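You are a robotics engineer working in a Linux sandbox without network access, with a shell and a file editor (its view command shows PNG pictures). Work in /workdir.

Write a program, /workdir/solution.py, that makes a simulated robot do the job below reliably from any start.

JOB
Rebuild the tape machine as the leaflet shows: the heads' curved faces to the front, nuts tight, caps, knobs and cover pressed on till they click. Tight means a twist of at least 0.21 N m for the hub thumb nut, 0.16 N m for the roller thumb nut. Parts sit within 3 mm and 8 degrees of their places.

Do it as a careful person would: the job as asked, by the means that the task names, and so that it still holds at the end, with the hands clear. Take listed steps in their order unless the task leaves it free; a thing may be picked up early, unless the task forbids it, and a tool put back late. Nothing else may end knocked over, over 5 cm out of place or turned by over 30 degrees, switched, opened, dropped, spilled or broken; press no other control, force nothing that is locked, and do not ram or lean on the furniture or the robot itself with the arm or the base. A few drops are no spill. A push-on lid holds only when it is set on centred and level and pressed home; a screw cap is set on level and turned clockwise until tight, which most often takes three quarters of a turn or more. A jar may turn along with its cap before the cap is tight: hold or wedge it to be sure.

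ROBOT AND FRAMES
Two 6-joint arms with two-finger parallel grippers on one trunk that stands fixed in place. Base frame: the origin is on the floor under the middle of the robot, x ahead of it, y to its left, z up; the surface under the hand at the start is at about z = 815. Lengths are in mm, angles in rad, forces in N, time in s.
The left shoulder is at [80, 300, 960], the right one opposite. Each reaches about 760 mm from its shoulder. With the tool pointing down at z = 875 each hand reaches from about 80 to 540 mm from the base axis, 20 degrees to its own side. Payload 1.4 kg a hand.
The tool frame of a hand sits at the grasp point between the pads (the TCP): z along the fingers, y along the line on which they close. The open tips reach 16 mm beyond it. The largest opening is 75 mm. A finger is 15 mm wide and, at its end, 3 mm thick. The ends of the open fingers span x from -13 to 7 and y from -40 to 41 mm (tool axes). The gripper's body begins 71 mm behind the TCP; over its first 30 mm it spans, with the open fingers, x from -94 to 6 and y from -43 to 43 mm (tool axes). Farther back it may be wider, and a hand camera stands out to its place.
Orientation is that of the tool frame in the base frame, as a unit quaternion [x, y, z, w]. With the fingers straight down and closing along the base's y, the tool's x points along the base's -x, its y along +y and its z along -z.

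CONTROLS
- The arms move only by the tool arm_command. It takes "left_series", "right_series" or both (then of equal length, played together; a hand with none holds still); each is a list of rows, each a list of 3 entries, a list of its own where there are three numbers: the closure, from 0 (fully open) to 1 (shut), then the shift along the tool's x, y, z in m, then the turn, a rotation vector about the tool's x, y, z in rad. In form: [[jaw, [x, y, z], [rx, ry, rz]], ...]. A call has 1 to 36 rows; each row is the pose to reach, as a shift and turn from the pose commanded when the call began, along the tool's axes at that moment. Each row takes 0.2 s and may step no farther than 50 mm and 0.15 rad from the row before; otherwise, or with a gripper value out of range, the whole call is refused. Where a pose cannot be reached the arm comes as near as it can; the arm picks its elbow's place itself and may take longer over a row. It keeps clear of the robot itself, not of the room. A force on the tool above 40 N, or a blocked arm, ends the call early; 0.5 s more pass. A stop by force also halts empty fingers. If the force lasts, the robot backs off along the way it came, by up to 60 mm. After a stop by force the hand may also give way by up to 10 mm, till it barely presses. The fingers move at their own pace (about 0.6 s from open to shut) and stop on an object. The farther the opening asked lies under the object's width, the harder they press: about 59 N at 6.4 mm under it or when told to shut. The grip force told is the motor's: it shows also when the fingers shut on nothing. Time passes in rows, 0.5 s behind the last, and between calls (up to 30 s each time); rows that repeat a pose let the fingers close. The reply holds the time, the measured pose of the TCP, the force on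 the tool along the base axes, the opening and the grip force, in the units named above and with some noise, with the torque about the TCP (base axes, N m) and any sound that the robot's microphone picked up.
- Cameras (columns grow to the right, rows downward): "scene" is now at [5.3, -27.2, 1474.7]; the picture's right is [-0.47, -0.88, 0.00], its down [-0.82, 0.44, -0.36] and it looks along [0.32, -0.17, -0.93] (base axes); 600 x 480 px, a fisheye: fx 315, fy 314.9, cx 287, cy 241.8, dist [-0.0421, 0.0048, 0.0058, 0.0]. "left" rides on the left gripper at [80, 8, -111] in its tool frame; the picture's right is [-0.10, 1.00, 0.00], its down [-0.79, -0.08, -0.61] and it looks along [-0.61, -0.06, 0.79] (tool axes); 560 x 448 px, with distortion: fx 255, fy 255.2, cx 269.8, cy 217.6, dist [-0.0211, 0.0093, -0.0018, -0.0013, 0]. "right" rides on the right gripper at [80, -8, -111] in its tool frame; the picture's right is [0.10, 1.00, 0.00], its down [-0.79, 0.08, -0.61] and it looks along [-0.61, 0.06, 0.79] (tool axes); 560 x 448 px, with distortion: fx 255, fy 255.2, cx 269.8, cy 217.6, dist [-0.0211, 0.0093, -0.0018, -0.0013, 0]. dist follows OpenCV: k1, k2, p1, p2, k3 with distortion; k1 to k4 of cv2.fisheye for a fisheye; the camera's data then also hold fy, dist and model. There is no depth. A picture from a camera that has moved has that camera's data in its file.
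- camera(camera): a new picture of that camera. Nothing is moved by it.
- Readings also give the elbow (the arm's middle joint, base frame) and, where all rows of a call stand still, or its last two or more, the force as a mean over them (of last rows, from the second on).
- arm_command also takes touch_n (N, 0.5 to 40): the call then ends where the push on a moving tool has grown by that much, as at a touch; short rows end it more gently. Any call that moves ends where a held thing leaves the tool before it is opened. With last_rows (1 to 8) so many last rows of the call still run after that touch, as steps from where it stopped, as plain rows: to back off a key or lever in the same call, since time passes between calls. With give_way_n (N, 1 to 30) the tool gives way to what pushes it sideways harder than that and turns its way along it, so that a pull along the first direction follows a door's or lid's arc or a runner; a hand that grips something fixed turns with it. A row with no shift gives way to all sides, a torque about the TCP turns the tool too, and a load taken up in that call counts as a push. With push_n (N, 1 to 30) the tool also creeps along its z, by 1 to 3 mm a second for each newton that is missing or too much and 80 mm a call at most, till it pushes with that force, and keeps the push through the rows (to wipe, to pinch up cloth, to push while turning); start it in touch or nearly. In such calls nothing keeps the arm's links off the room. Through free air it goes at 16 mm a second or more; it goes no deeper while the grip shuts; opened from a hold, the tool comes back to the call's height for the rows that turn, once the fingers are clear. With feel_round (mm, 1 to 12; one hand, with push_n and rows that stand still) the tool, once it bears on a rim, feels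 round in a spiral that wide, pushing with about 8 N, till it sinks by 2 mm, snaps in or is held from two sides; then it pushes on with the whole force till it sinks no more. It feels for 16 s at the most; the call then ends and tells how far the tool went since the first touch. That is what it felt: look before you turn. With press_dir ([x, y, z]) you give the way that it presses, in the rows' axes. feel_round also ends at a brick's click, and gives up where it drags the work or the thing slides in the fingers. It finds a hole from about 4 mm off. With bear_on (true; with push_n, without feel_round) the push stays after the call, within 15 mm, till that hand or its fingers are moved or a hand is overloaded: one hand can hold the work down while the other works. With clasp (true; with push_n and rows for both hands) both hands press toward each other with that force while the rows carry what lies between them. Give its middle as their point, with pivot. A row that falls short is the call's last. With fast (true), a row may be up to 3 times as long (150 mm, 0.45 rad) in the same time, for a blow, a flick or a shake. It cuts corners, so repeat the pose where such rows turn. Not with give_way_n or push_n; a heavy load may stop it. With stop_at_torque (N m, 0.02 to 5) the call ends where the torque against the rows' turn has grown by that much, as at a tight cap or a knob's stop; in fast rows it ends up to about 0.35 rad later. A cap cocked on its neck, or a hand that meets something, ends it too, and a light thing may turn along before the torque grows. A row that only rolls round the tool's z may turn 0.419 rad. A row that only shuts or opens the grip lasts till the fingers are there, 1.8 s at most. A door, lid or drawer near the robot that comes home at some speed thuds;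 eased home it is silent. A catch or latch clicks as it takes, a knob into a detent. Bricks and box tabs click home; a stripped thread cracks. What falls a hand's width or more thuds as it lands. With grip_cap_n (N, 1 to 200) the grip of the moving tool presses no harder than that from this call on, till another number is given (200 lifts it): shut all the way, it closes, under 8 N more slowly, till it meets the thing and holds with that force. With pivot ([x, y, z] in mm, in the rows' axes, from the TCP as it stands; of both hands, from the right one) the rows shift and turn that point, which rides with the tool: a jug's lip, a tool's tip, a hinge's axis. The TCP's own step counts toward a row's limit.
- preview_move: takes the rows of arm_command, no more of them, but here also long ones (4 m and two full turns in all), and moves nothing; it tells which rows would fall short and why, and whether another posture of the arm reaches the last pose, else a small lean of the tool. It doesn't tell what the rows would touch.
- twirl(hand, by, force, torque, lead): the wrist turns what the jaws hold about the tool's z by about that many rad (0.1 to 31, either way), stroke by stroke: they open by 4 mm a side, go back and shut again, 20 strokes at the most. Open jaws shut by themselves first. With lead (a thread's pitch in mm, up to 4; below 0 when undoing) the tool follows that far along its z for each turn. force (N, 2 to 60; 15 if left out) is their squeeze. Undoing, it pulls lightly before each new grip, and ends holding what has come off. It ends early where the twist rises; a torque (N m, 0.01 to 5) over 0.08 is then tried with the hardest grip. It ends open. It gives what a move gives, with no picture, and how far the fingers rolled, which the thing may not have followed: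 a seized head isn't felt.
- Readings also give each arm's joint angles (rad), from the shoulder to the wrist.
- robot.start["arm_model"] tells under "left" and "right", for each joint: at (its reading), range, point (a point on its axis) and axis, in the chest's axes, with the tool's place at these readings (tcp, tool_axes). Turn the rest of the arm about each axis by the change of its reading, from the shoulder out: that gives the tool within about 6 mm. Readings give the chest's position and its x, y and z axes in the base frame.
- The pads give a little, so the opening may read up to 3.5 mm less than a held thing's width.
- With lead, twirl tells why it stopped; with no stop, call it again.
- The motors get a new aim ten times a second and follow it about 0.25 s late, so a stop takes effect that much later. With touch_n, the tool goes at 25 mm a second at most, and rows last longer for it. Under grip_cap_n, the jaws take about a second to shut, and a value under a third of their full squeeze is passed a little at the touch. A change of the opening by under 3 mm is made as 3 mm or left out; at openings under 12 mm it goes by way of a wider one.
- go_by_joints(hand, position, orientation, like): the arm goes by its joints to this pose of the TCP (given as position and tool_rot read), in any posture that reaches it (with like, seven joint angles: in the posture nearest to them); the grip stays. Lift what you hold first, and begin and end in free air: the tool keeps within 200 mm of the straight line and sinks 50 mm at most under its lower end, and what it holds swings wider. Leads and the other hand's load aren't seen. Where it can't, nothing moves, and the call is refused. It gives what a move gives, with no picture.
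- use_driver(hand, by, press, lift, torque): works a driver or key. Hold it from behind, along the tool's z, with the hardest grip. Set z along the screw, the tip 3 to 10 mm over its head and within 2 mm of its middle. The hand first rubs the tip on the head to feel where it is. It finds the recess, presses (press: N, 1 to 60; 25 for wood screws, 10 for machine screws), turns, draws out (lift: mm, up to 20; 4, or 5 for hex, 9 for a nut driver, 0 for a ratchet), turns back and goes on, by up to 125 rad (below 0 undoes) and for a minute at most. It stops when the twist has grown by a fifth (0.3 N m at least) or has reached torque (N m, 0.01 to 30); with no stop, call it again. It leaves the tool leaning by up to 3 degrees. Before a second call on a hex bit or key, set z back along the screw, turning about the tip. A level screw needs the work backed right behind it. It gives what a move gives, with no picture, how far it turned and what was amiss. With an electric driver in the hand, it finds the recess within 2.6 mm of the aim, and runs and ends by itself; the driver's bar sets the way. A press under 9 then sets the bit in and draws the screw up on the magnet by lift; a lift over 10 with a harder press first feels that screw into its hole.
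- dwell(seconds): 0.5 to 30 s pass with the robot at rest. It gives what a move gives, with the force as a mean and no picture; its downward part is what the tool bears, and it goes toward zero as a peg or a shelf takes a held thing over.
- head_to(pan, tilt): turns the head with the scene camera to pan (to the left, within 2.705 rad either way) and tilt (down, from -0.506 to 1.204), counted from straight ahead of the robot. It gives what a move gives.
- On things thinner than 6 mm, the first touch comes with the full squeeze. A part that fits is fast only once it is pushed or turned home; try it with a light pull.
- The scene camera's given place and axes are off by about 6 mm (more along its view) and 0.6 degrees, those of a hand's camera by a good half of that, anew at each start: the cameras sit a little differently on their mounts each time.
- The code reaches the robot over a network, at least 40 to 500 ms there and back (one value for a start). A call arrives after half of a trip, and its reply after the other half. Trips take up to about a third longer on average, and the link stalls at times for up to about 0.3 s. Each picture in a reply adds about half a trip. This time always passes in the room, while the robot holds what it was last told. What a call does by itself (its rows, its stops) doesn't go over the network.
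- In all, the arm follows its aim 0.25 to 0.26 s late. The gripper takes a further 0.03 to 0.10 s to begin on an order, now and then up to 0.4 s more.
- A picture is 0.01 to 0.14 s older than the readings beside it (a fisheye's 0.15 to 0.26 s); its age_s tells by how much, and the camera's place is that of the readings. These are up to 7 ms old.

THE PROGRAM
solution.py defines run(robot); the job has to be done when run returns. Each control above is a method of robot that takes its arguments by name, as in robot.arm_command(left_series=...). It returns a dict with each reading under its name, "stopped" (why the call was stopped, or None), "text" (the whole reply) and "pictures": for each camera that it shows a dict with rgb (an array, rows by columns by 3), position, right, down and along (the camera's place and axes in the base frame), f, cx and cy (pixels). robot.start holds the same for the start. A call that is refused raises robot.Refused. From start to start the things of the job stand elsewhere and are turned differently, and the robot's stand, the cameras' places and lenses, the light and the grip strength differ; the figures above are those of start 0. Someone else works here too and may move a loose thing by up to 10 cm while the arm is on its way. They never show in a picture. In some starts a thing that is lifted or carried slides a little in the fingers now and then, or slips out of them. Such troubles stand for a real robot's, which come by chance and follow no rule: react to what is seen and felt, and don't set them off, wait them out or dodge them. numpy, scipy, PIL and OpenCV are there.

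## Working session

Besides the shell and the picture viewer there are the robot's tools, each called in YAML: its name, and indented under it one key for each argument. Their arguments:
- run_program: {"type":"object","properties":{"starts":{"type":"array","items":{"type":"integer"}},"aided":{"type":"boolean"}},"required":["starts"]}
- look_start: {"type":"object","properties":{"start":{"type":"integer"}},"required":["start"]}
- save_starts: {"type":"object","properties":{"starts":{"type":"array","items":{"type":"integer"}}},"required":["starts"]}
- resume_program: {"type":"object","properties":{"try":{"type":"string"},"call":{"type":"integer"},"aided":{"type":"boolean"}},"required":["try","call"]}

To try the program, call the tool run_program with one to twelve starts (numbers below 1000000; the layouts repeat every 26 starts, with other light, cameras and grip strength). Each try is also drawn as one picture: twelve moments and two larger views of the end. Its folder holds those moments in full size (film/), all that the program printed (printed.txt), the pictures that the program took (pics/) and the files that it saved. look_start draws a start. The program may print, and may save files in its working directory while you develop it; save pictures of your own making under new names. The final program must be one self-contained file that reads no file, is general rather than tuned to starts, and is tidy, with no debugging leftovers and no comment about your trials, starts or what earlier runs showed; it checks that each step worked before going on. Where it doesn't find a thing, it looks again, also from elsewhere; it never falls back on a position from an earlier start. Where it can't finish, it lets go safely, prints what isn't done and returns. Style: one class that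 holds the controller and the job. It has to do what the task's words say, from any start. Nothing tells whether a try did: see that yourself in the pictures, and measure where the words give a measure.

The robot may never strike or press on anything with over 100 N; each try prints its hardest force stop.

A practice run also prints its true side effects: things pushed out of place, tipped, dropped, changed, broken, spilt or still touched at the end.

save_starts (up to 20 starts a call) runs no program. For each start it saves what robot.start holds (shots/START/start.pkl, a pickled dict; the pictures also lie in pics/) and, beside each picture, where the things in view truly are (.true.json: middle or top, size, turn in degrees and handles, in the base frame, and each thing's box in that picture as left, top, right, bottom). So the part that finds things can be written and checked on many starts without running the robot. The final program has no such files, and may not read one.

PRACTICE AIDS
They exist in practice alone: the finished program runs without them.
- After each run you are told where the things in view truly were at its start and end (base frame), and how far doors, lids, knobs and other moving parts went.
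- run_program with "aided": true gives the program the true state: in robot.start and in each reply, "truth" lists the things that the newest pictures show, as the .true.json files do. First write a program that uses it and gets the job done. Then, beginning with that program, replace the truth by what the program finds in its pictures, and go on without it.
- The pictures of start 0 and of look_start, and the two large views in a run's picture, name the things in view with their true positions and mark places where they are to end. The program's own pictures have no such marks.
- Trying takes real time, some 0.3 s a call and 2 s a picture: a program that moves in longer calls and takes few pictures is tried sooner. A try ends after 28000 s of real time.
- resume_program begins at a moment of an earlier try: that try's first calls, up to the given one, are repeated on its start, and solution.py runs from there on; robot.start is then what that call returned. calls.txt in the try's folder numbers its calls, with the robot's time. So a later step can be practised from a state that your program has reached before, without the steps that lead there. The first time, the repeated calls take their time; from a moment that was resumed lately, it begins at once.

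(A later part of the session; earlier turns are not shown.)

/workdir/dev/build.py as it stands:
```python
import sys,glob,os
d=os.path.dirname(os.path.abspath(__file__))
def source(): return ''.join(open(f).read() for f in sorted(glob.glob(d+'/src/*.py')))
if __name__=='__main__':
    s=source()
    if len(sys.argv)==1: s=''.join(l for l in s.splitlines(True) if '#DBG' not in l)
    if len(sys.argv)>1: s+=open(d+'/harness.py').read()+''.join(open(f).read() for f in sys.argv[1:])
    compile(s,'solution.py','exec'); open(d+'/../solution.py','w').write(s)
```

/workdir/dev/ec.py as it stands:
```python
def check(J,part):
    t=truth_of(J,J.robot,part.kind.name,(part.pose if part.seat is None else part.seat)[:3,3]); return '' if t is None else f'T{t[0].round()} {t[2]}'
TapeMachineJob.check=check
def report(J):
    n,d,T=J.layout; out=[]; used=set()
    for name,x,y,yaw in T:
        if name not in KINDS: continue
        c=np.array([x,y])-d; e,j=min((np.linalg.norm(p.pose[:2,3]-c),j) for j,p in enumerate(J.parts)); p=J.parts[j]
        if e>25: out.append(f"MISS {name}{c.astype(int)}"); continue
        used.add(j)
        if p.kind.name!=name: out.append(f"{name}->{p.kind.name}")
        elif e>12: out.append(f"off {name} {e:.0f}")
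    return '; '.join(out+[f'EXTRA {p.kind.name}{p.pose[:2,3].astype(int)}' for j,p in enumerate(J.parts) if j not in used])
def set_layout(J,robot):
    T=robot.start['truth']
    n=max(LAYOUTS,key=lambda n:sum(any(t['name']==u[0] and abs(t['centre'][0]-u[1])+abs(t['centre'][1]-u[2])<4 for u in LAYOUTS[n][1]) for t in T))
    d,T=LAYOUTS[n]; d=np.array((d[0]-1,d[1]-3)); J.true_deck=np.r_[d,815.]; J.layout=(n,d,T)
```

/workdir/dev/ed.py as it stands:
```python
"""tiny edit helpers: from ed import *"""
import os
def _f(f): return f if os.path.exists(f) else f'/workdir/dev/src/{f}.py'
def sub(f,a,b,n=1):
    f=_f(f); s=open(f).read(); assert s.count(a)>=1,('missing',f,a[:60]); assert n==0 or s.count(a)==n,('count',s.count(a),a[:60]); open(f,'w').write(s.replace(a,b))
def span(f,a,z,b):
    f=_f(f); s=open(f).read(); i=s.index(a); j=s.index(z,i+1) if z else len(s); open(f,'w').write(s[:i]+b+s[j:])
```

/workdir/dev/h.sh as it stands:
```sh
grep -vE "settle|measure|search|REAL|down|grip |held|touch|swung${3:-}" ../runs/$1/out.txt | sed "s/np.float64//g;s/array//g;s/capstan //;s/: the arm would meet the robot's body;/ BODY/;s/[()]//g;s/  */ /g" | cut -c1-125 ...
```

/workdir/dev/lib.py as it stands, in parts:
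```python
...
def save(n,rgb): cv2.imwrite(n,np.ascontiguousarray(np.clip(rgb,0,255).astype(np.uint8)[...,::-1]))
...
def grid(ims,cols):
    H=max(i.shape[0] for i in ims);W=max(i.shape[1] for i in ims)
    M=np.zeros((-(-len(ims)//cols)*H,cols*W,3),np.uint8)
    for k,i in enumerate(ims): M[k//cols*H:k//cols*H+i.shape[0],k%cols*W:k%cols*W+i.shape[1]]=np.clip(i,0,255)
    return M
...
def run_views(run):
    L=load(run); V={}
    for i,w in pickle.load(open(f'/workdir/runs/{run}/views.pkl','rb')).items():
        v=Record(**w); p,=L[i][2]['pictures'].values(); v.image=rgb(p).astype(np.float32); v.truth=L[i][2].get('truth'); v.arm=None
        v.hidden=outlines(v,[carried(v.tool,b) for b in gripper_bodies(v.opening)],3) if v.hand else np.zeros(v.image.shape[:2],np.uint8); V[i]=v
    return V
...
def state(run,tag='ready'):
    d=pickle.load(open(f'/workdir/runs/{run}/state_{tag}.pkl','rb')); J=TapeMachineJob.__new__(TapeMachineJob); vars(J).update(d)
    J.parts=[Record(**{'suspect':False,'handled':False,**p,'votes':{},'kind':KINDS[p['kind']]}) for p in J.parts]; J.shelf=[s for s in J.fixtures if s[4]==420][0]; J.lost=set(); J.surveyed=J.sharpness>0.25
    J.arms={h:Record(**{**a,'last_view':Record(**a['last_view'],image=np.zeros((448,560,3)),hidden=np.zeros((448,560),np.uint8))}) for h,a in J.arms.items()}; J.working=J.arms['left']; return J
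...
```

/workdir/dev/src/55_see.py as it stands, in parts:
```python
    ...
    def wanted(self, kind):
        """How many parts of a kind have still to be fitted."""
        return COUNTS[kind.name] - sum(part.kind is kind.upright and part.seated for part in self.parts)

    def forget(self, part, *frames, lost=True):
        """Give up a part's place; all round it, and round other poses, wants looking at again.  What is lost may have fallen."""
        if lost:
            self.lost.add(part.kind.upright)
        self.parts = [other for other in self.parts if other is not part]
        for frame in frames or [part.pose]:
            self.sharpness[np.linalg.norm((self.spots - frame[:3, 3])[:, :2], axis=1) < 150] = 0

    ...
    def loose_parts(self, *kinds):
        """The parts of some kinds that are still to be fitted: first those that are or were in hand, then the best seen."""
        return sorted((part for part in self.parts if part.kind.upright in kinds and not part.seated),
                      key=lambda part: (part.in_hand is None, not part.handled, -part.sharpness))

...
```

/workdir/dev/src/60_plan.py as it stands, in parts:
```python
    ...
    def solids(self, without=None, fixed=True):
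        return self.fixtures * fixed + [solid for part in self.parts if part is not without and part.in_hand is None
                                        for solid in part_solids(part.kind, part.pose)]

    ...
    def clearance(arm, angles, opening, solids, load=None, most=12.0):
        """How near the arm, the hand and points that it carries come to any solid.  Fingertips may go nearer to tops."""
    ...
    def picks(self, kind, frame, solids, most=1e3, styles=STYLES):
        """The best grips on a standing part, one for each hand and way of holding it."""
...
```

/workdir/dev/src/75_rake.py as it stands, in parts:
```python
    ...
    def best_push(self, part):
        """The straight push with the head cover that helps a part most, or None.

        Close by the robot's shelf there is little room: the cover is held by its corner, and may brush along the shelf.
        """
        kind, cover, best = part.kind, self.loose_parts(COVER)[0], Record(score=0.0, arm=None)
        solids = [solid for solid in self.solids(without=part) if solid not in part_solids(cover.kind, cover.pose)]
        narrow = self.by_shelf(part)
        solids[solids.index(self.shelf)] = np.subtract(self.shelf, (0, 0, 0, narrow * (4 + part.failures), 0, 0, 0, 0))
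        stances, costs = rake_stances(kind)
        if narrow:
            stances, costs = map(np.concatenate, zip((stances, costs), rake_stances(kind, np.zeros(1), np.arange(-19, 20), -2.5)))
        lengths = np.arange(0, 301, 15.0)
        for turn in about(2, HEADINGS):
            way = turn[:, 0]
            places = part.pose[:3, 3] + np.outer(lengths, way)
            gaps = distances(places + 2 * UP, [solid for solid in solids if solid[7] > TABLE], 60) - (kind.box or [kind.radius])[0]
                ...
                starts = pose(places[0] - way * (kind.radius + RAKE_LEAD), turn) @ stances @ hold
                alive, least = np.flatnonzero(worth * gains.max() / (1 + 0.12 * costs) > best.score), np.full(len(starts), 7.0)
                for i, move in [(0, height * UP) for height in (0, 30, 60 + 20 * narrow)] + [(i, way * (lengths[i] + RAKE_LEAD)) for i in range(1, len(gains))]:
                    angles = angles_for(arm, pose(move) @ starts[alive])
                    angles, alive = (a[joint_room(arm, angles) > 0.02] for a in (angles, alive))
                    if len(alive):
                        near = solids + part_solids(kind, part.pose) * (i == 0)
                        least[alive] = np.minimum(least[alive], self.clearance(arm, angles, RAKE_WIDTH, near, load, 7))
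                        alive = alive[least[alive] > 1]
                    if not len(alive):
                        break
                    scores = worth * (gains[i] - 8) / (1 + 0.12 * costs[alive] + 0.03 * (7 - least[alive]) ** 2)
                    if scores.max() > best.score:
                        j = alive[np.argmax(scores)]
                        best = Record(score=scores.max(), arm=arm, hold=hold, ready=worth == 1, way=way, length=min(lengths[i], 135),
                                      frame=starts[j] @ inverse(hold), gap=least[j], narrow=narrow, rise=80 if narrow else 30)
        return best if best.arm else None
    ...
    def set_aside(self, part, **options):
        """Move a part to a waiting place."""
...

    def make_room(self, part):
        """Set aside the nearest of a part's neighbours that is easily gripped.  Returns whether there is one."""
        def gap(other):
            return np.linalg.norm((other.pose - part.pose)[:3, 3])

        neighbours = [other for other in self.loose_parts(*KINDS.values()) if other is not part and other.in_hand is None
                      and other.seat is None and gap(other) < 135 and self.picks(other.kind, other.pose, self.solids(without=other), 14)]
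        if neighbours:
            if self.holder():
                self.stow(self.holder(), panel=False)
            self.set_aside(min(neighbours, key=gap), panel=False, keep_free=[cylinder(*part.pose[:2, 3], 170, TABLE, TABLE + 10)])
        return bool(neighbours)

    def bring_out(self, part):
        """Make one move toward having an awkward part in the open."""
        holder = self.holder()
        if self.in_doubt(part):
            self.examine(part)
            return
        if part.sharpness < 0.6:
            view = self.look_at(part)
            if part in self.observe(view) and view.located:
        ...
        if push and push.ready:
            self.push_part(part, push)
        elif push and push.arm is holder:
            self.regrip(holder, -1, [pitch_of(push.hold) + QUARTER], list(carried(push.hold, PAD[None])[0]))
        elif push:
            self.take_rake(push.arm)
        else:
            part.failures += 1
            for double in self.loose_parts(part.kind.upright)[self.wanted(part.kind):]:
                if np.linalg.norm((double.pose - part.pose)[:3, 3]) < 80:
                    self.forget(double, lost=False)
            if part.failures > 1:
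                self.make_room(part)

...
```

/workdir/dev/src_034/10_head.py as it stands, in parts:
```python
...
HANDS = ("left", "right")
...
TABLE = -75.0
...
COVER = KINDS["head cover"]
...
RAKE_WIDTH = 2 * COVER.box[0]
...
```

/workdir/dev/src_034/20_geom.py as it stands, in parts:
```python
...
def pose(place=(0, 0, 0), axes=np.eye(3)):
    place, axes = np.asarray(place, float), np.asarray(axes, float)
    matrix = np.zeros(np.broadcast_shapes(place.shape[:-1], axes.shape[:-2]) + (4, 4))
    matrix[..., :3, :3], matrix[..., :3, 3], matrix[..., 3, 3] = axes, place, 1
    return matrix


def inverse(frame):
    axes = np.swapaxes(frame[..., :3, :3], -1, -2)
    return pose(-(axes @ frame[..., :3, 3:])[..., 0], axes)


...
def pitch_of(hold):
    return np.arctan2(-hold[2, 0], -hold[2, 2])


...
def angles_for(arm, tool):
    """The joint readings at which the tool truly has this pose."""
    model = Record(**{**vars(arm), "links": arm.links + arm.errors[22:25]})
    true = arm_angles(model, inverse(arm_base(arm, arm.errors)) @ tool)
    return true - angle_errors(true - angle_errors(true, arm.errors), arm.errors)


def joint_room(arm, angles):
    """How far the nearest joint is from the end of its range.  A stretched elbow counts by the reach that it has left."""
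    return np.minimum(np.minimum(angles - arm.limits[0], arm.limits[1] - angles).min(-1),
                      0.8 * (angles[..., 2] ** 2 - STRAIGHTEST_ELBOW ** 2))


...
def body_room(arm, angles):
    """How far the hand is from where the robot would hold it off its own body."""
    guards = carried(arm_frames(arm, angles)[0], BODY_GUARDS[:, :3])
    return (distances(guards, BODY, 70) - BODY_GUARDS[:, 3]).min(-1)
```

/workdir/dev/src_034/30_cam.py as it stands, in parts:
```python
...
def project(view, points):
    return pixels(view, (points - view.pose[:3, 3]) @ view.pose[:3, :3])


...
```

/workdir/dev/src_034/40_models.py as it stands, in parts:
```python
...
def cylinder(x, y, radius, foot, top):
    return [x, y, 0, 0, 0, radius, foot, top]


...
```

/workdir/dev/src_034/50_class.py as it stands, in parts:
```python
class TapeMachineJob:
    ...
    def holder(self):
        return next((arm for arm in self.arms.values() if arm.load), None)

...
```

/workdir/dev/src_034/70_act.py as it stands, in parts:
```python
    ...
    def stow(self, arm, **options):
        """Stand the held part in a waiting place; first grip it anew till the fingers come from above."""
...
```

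```bash
cd /workdir/dev; grep -n -A9 "^def body_room" src/*.py | cut -d- -f3-; grep -n -A8 "^def job_at\|^def state" lib.py | cut -d- -f2- | cut -c1-220; cat > t105.py <<'E'
from lib import *
import sys
for s in sys.argv[1:]:
    J=state(f'035_start{s}')
    p=[p for p in J.parts if p.kind.name=='capstan sleeve'][0]; c=J.loose_parts(COVER)[0]; c.pose=pose((-144,-357,TABLE)); J.parts=[p,c]; p.failures=0
    out=[]
    for hand in HANDS:
        keep=J.rake_holds; J.rake_holds=lambda n:[o for o in keep(n) if o[0].hand==hand]
        for y in (142,202):
            p.pose=pose((-156,y,TABLE)); b=J.best_push(p)
            if b:
                T=pose(np.outer([0,b.length+5,b.length+20,140],b.way))@b.frame@b.hold; A=angles_for(b.arm,T)
                print(s,hand,y,pitch_of(b.hold).round(2),b.length,b.gap.round(1),b.frame[:3,1].round(2),'body',body_room(b.arm,A).round(1),'joint',joint_room(b.arm,A).round(2),'clr',J.clearance(b.arm,A,RAKE_WIDTH,J.fixtures).round(1))
            else: print(s,hand,y,None)
        del J.rake_holds
    print('  shelf',round(J.shelf[0]+163,1))
E
OMP_NUM_THREADS=1 python3 t105.py 54 210 106 2>&1 | sed "s/np.float64//g;s/[()]//g;s/  */ /g"
```

```text
src/20_geom.py:155:def body_room(arm, angles):
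    """How far the hand is from where the robot would hold it off its own body."""
    guards = carried(arm_frames(arm, angles)[0], BODY_GUARDS[:, :3])
    return (distances(guards, BODY, 70) - BODY_GUARDS[:, 3]).min(-1)
57:def state(run,tag='ready'):
    d=pickle.load(open(f'/workdir/runs/{run}/state_{tag}.pkl','rb')); J=TapeMachineJob.__new__(TapeMachineJob); vars(J).update(d)
    J.parts=[Record(**{'suspect':False,'handled':False,**p,'votes':{},'kind':KINDS[p['kind']]}) for p in J.parts]; J.shelf=[s for s in J.fixtures if s[4]==420][0]; J.lost=set(); J.surveyed=J.sharpness>0.25
    J.arms={h:Record(**{**a,'last_view':Record(**a['last_view'],image=np.zeros((448,560,3)),hidden=np.zeros((448,560),np.uint8))}) for h,a in J.arms.items()}; J.working=J.arms['left']; return J
61:def job_at(run,v,tag='ready'):
    J=state(run,tag); J.parts=[]
    for n,F,s in v.parts:
        p=new_part(KINDS[n],F); p.seated=s; p.sharpness=0.4; J.parts.append(p)
    J.blockers=lambda view:[s for s in J.fixtures if s[7]>TABLE]+[s for p in J.parts if not J.sought(p) for s in part_solids(p.kind,p.pose)]
    for p in J.parts:
        if p.seated: p.seat=p.pose
    return J
def label(k): return k.name+('' if k is k.upright else str(k.attitude[2,:3].round().astype(int)).replace(' ',''))
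54 left 142 -1.25 90.0 2.0 [-0. -0.12 0.99] body [7.2 7.6 7.7 8. ] joint [ 0.15 0.02 -0. -0.06] clr [6.2 6.6 6.7 7. ]
54 left 202 -1.25 30.0 2.0 [-0. -0.12 0.99] body [7.4 7.6 7.7 8.4] joint [ 0.08 0.02 -0. -0.23] clr [6.4 6.6 6.7 7.4]
54 right 142 -1.25 135.0 1.5 [-0. 0.12 0.99] body [2.5 3. 3.1 3. ] joint [0.1 0.12 0.04 0.12] clr [1.5 2. 2.1 2. ]
54 right 202 -1.25 75.0 1.6 [-0. 0.12 0.99] body [ 2.6 3. 3.1 -5.5] joint [ 0.16 0.12 0.04 -0.26] clr [ 1.6 2. 2.1 -6.5]
 shelf -160.4
210 left 142 -1.25 90.0 2.0 [-0. -0.12 0.99] body [7.5 7.3 7.3 7.4] joint [ 0.15 0.02 -0. -0.06] clr [6.5 6.3 6.3 6.4]
210 left 202 -1.25 30.0 2.0 [-0. -0.12 0.99] body [7.3 7.3 7.3 7.7] joint [ 0.08 0.02 -0. -0.23] clr [6.3 6.3 6.3 6.7]
210 right 142 -1.25 60.0 1.0 [-0. 0. 1.] body [2.7 2. 1.9 1.6] joint [0.05 0.13 0.14 0.19] clr [1.7 1. 0.9 0.6]
210 right 202 None
 shelf -159.7
106 left 142 -1.25 75.0 2.0 [-0. -0.12 0.99] body [7.5 7.6 7.7 7.9] joint [ 0.14 0.04 0.01 -0.07] clr [6.5 6.6 6.7 6.9]
106 left 202 -1.25 15.0 2.0 [-0. -0.12 0.99] body [7.6 7.6 7.7 8.3] joint [ 0.07 0.04 0.01 -0.23] clr [6.6 6.6 6.7 7.3]
106 right 142 -1.25 135.0 2.0 [-0. 0. 1.] body [3.4 4. 3.9 4. ] joint [0.05 0.19 0.2 0.19] clr [2.4 3. 2.9 3. ]
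106 right 202 -1.25 75.0 2.0 [-0. 0. 1.] body [3.4 4. 3.9 3.3] joint [0.12 0.19 0.2 0.11] clr [2.4 3. 2.9 2.3]
 shelf -159.6
```

```bash
cd /workdir/dev; grep -n -A9 "^def run_views\|^def crop" lib.py | cut -d- -f2- | cut -c1-200; cat > t106.py <<'E'
from lib import *
ims=[]
for s in (106,80):
    V=run_views(f'035_start{s}'); n=0
    for c,v in sorted(V.items()):
        P=np.array([[-141,260,-65.]]); uv=project(v,P)[0]
        if c<40 and 15<uv[0]<v.image.shape[1]-15 and 15<uv[1]<v.image.shape[0]-15 and (inverse(v.pose)@np.r_[P[0],1])[2]>0 and n<8:
            x,y=uv.astype(int); im=cv2.copyMakeBorder(v.image.astype(np.uint8),40,40,40,40,0)[y:y+80,x:x+80]; im=cv2.resize(im,(160,160)); cv2.putText(im,f'{s}:{c}',(2,14),0,.5,(255,255,0),1); ims.append(im); n+=1
save('m.png',grid(ims,8))
E
OMP_NUM_THREADS=1 python3 t106.py; sed -n 1,8p ../runs/035_start106/out.txt | sed "s/np.float64//g;s/array//g;s/[()]//g;s/  */ /g" | cut -c1-330
```

```text
38:def crop(v,p,half_mm,size=200,rot=None):
    """crop round a 3D point"""
    c=project(v,np.array([p],float))[0]; dist=np.linalg.norm(v.pose[:3,3]-p); s=half_mm/dist*v.focal[0]/(size/2)
    if rot is None: rot=not v.fisheye
    g=(np.arange(size)-size/2+.5)*s*(-1 if rot else 1)
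    m=np.stack(np.broadcast_arrays(c[0]+g[None],c[1]+g[:,None]),-1).astype(np.float32)
    im=cv2.remap(v.image,m[...,0],m[...,1],cv2.INTER_CUBIC)
    return im,(lambda q:(project(v,q)-c)/s*(-1 if rot else 1)+size/2-.5)
46:def run_views(run):
    L=load(run); V={}
    for i,w in pickle.load(open(f'/workdir/runs/{run}/views.pkl','rb')).items():
        v=Record(**w); p,=L[i][2]['pictures'].values(); v.image=rgb(p).astype(np.float32); v.truth=L[i][2].get('truth'); v.arm=None
        v.hidden=outlines(v,[carried(v.tool,b) for b in gripper_bodies(v.opening)],3) if v.hand else np.zeros(v.image.shape[:2],np.uint8); V[i]=v
    return V
def overlay(v,kind,F,half=None,size=200,label='',more=()):
    im,f=crop(v,F[:3,3]+kind.height/2*UP,half or kind.radius*1.3+8,size); im=np.ascontiguousarray(np.clip(im,0,255).astype(np.uint8))
    for G,col in ((F,(255,0,255)),*((G,(0,255,0)) for G in more)):
        for p in f(carried(G,part_edges(kind,(inverse(G)@v.pose)[:3,3])[:,:3])): cv2.circle(im,(int(round(p[0])),int(round(p[1]))),0,col,1)
READY 63.0 2 guide roller->level knob; EXTRA level knob[-166 120]
== aside level knob 92.6 30 [-145. 258.] 'left', 1.8, 2.9, [ 0., 360., -75.]
== push capstan sleeve 131.6 33 [-158. 146.] None
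== push capstan sleeve 131.6 33 [-158. 146.] None
== push capstan sleeve 131.6 33 [-158. 146.] None
== push capstan sleeve 131.6 33 [-158. 146.] None
== push capstan sleeve 131.6 33 [-158. 146.] None
== push capstan sleeve 131.6 33 [-158. 146.] None
```

View /workdir/dev/m.png

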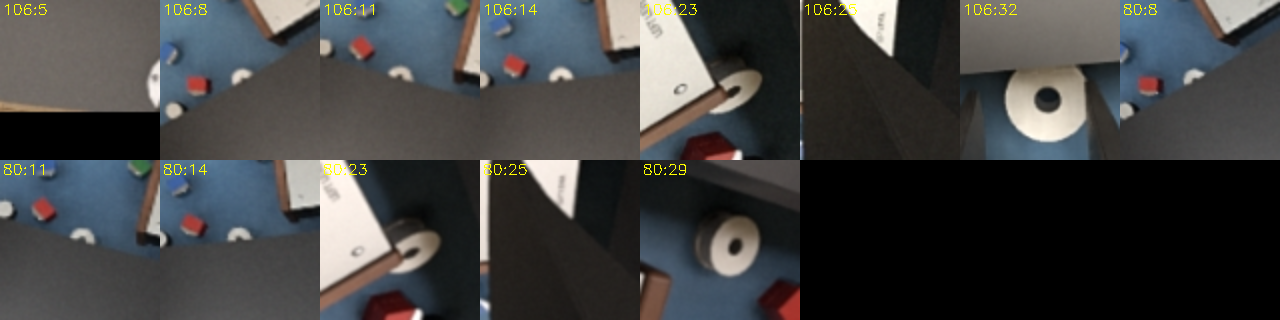

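```bash
cd /workdir/dev; cat > /tmp/e1.py <<'E'
from ed import *
sub('75_rake','alive = alive[least[alive] > 1]','alive = alive[least[alive] > 1 - 3 * narrow]')
sub('75_rake','narrow * (4 + part.failures)','4 * narrow')
span('75_rake','''            for double in self.loose_parts(part.kind.upright)[self''','''            if part.failures > 1:''','''            for other in self.neighbours(part, 80):
                if len(self.loose_parts(other.kind.upright)) > self.wanted(other.kind):
                    self.forget(other, lost=False)
''')
span('75_rake','''    def make_room(self, part):''','''    def bring_out''','''    def neighbours(self, part, reach):
        """The other loose parts within some reach of a part, the nearest first."""
        def gap(other):
            return np.linalg.norm((other.pose - part.pose)[:3, 3])

        return sorted((other for other in self.parts if other is not part and other.in_hand is None and other.seat is None
                       and gap(other) < reach), key=gap)

    def make_room(self, part):
        """Set aside the nearest of a part's neighbours that is easily gripped.  Returns whether there is one."""
        for other in self.neighbours(part, 135):
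            if self.picks(other.kind, other.pose, self.solids(without=other), 14):
                if self.holder():
                    self.stow(self.holder(), panel=False)
                self.set_aside(other, panel=False, keep_free=[cylinder(*part.pose[:2, 3], 170, TABLE, TABLE + 10)])
                return True
        return False

''')
E
PYTHONPATH=. python3 /tmp/e1.py; python3 build.py aid.py ec.py e8.py; OMP_NUM_THREADS=1 python3 t105.py 54 210 106 2>&1 | sed "s/np.float64//g;s/[()]//g;s/  */ /g" | grep right; cat e8.py
```

```text
54 right 142 -1.25 135.0 1.5 [-0. 0.12 0.99] body [2.5 3. 3.1 3. ] joint [0.1 0.12 0.04 0.12] clr [1.5 2. 2.1 2. ]
54 right 202 -1.25 75.0 1.6 [-0. 0.12 0.99] body [ 2.6 3. 3.1 -5.5] joint [ 0.16 0.12 0.04 -0.26] clr [ 1.6 2. 2.1 -6.5]
210 right 142 -1.25 135.0 0.6 [-0. 0. 1.] body [2.7 1.6 1.5 1.6] joint [0.05 0.19 0.2 0.19] clr [1.7 0.6 0.5 0.6]
210 right 202 -1.25 75.0 0.6 [-0. 0. 1.] body [2. 1.6 1.5 1.2] joint [0.12 0.19 0.2 0.11] clr [1. 0.6 0.5 0.2]
106 right 142 -1.25 135.0 2.0 [-0. 0. 1.] body [3.4 4. 3.9 4. ] joint [0.05 0.19 0.2 0.19] clr [2.4 3. 2.9 3. ]
106 right 202 -1.25 75.0 2.0 [-0. 0. 1.] body [3.4 4. 3.9 3.3] joint [0.12 0.19 0.2 0.11] clr [2.4 3. 2.9 2.3]
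def experiment(robot):
    global print,LIMIT
    real=print; print=lambda *a:None; LIMIT=2600
    J=TapeMachineJob(robot); set_layout(J,robot); J.get_ready(); J.clear_awkward_parts(); dump(J,'ready'); say('READY',robot.t,J.layout[0],report(J)); bad=[]
    for name,places,height in LEAFLET_STEPS:
        if any(places==b or name=='head cover' and abs(b[0][0]+43)<1 for b in bad): continue
        try: J.do_step(name,places,height)
        except Exception as e:
            say('FAILED',name,e if isinstance(e,Trouble) else traceback.format_exc()); real('FAILED',name,str(e)[:60]); bad.append(places)
            with suppress(Exception): J.recover(None)
    for a in J.arms.values(): J.park(a)
    J.look_with_head(np.arctan2(*J.deck[1::-1,3]),1.0); say('END',robot.t)
```

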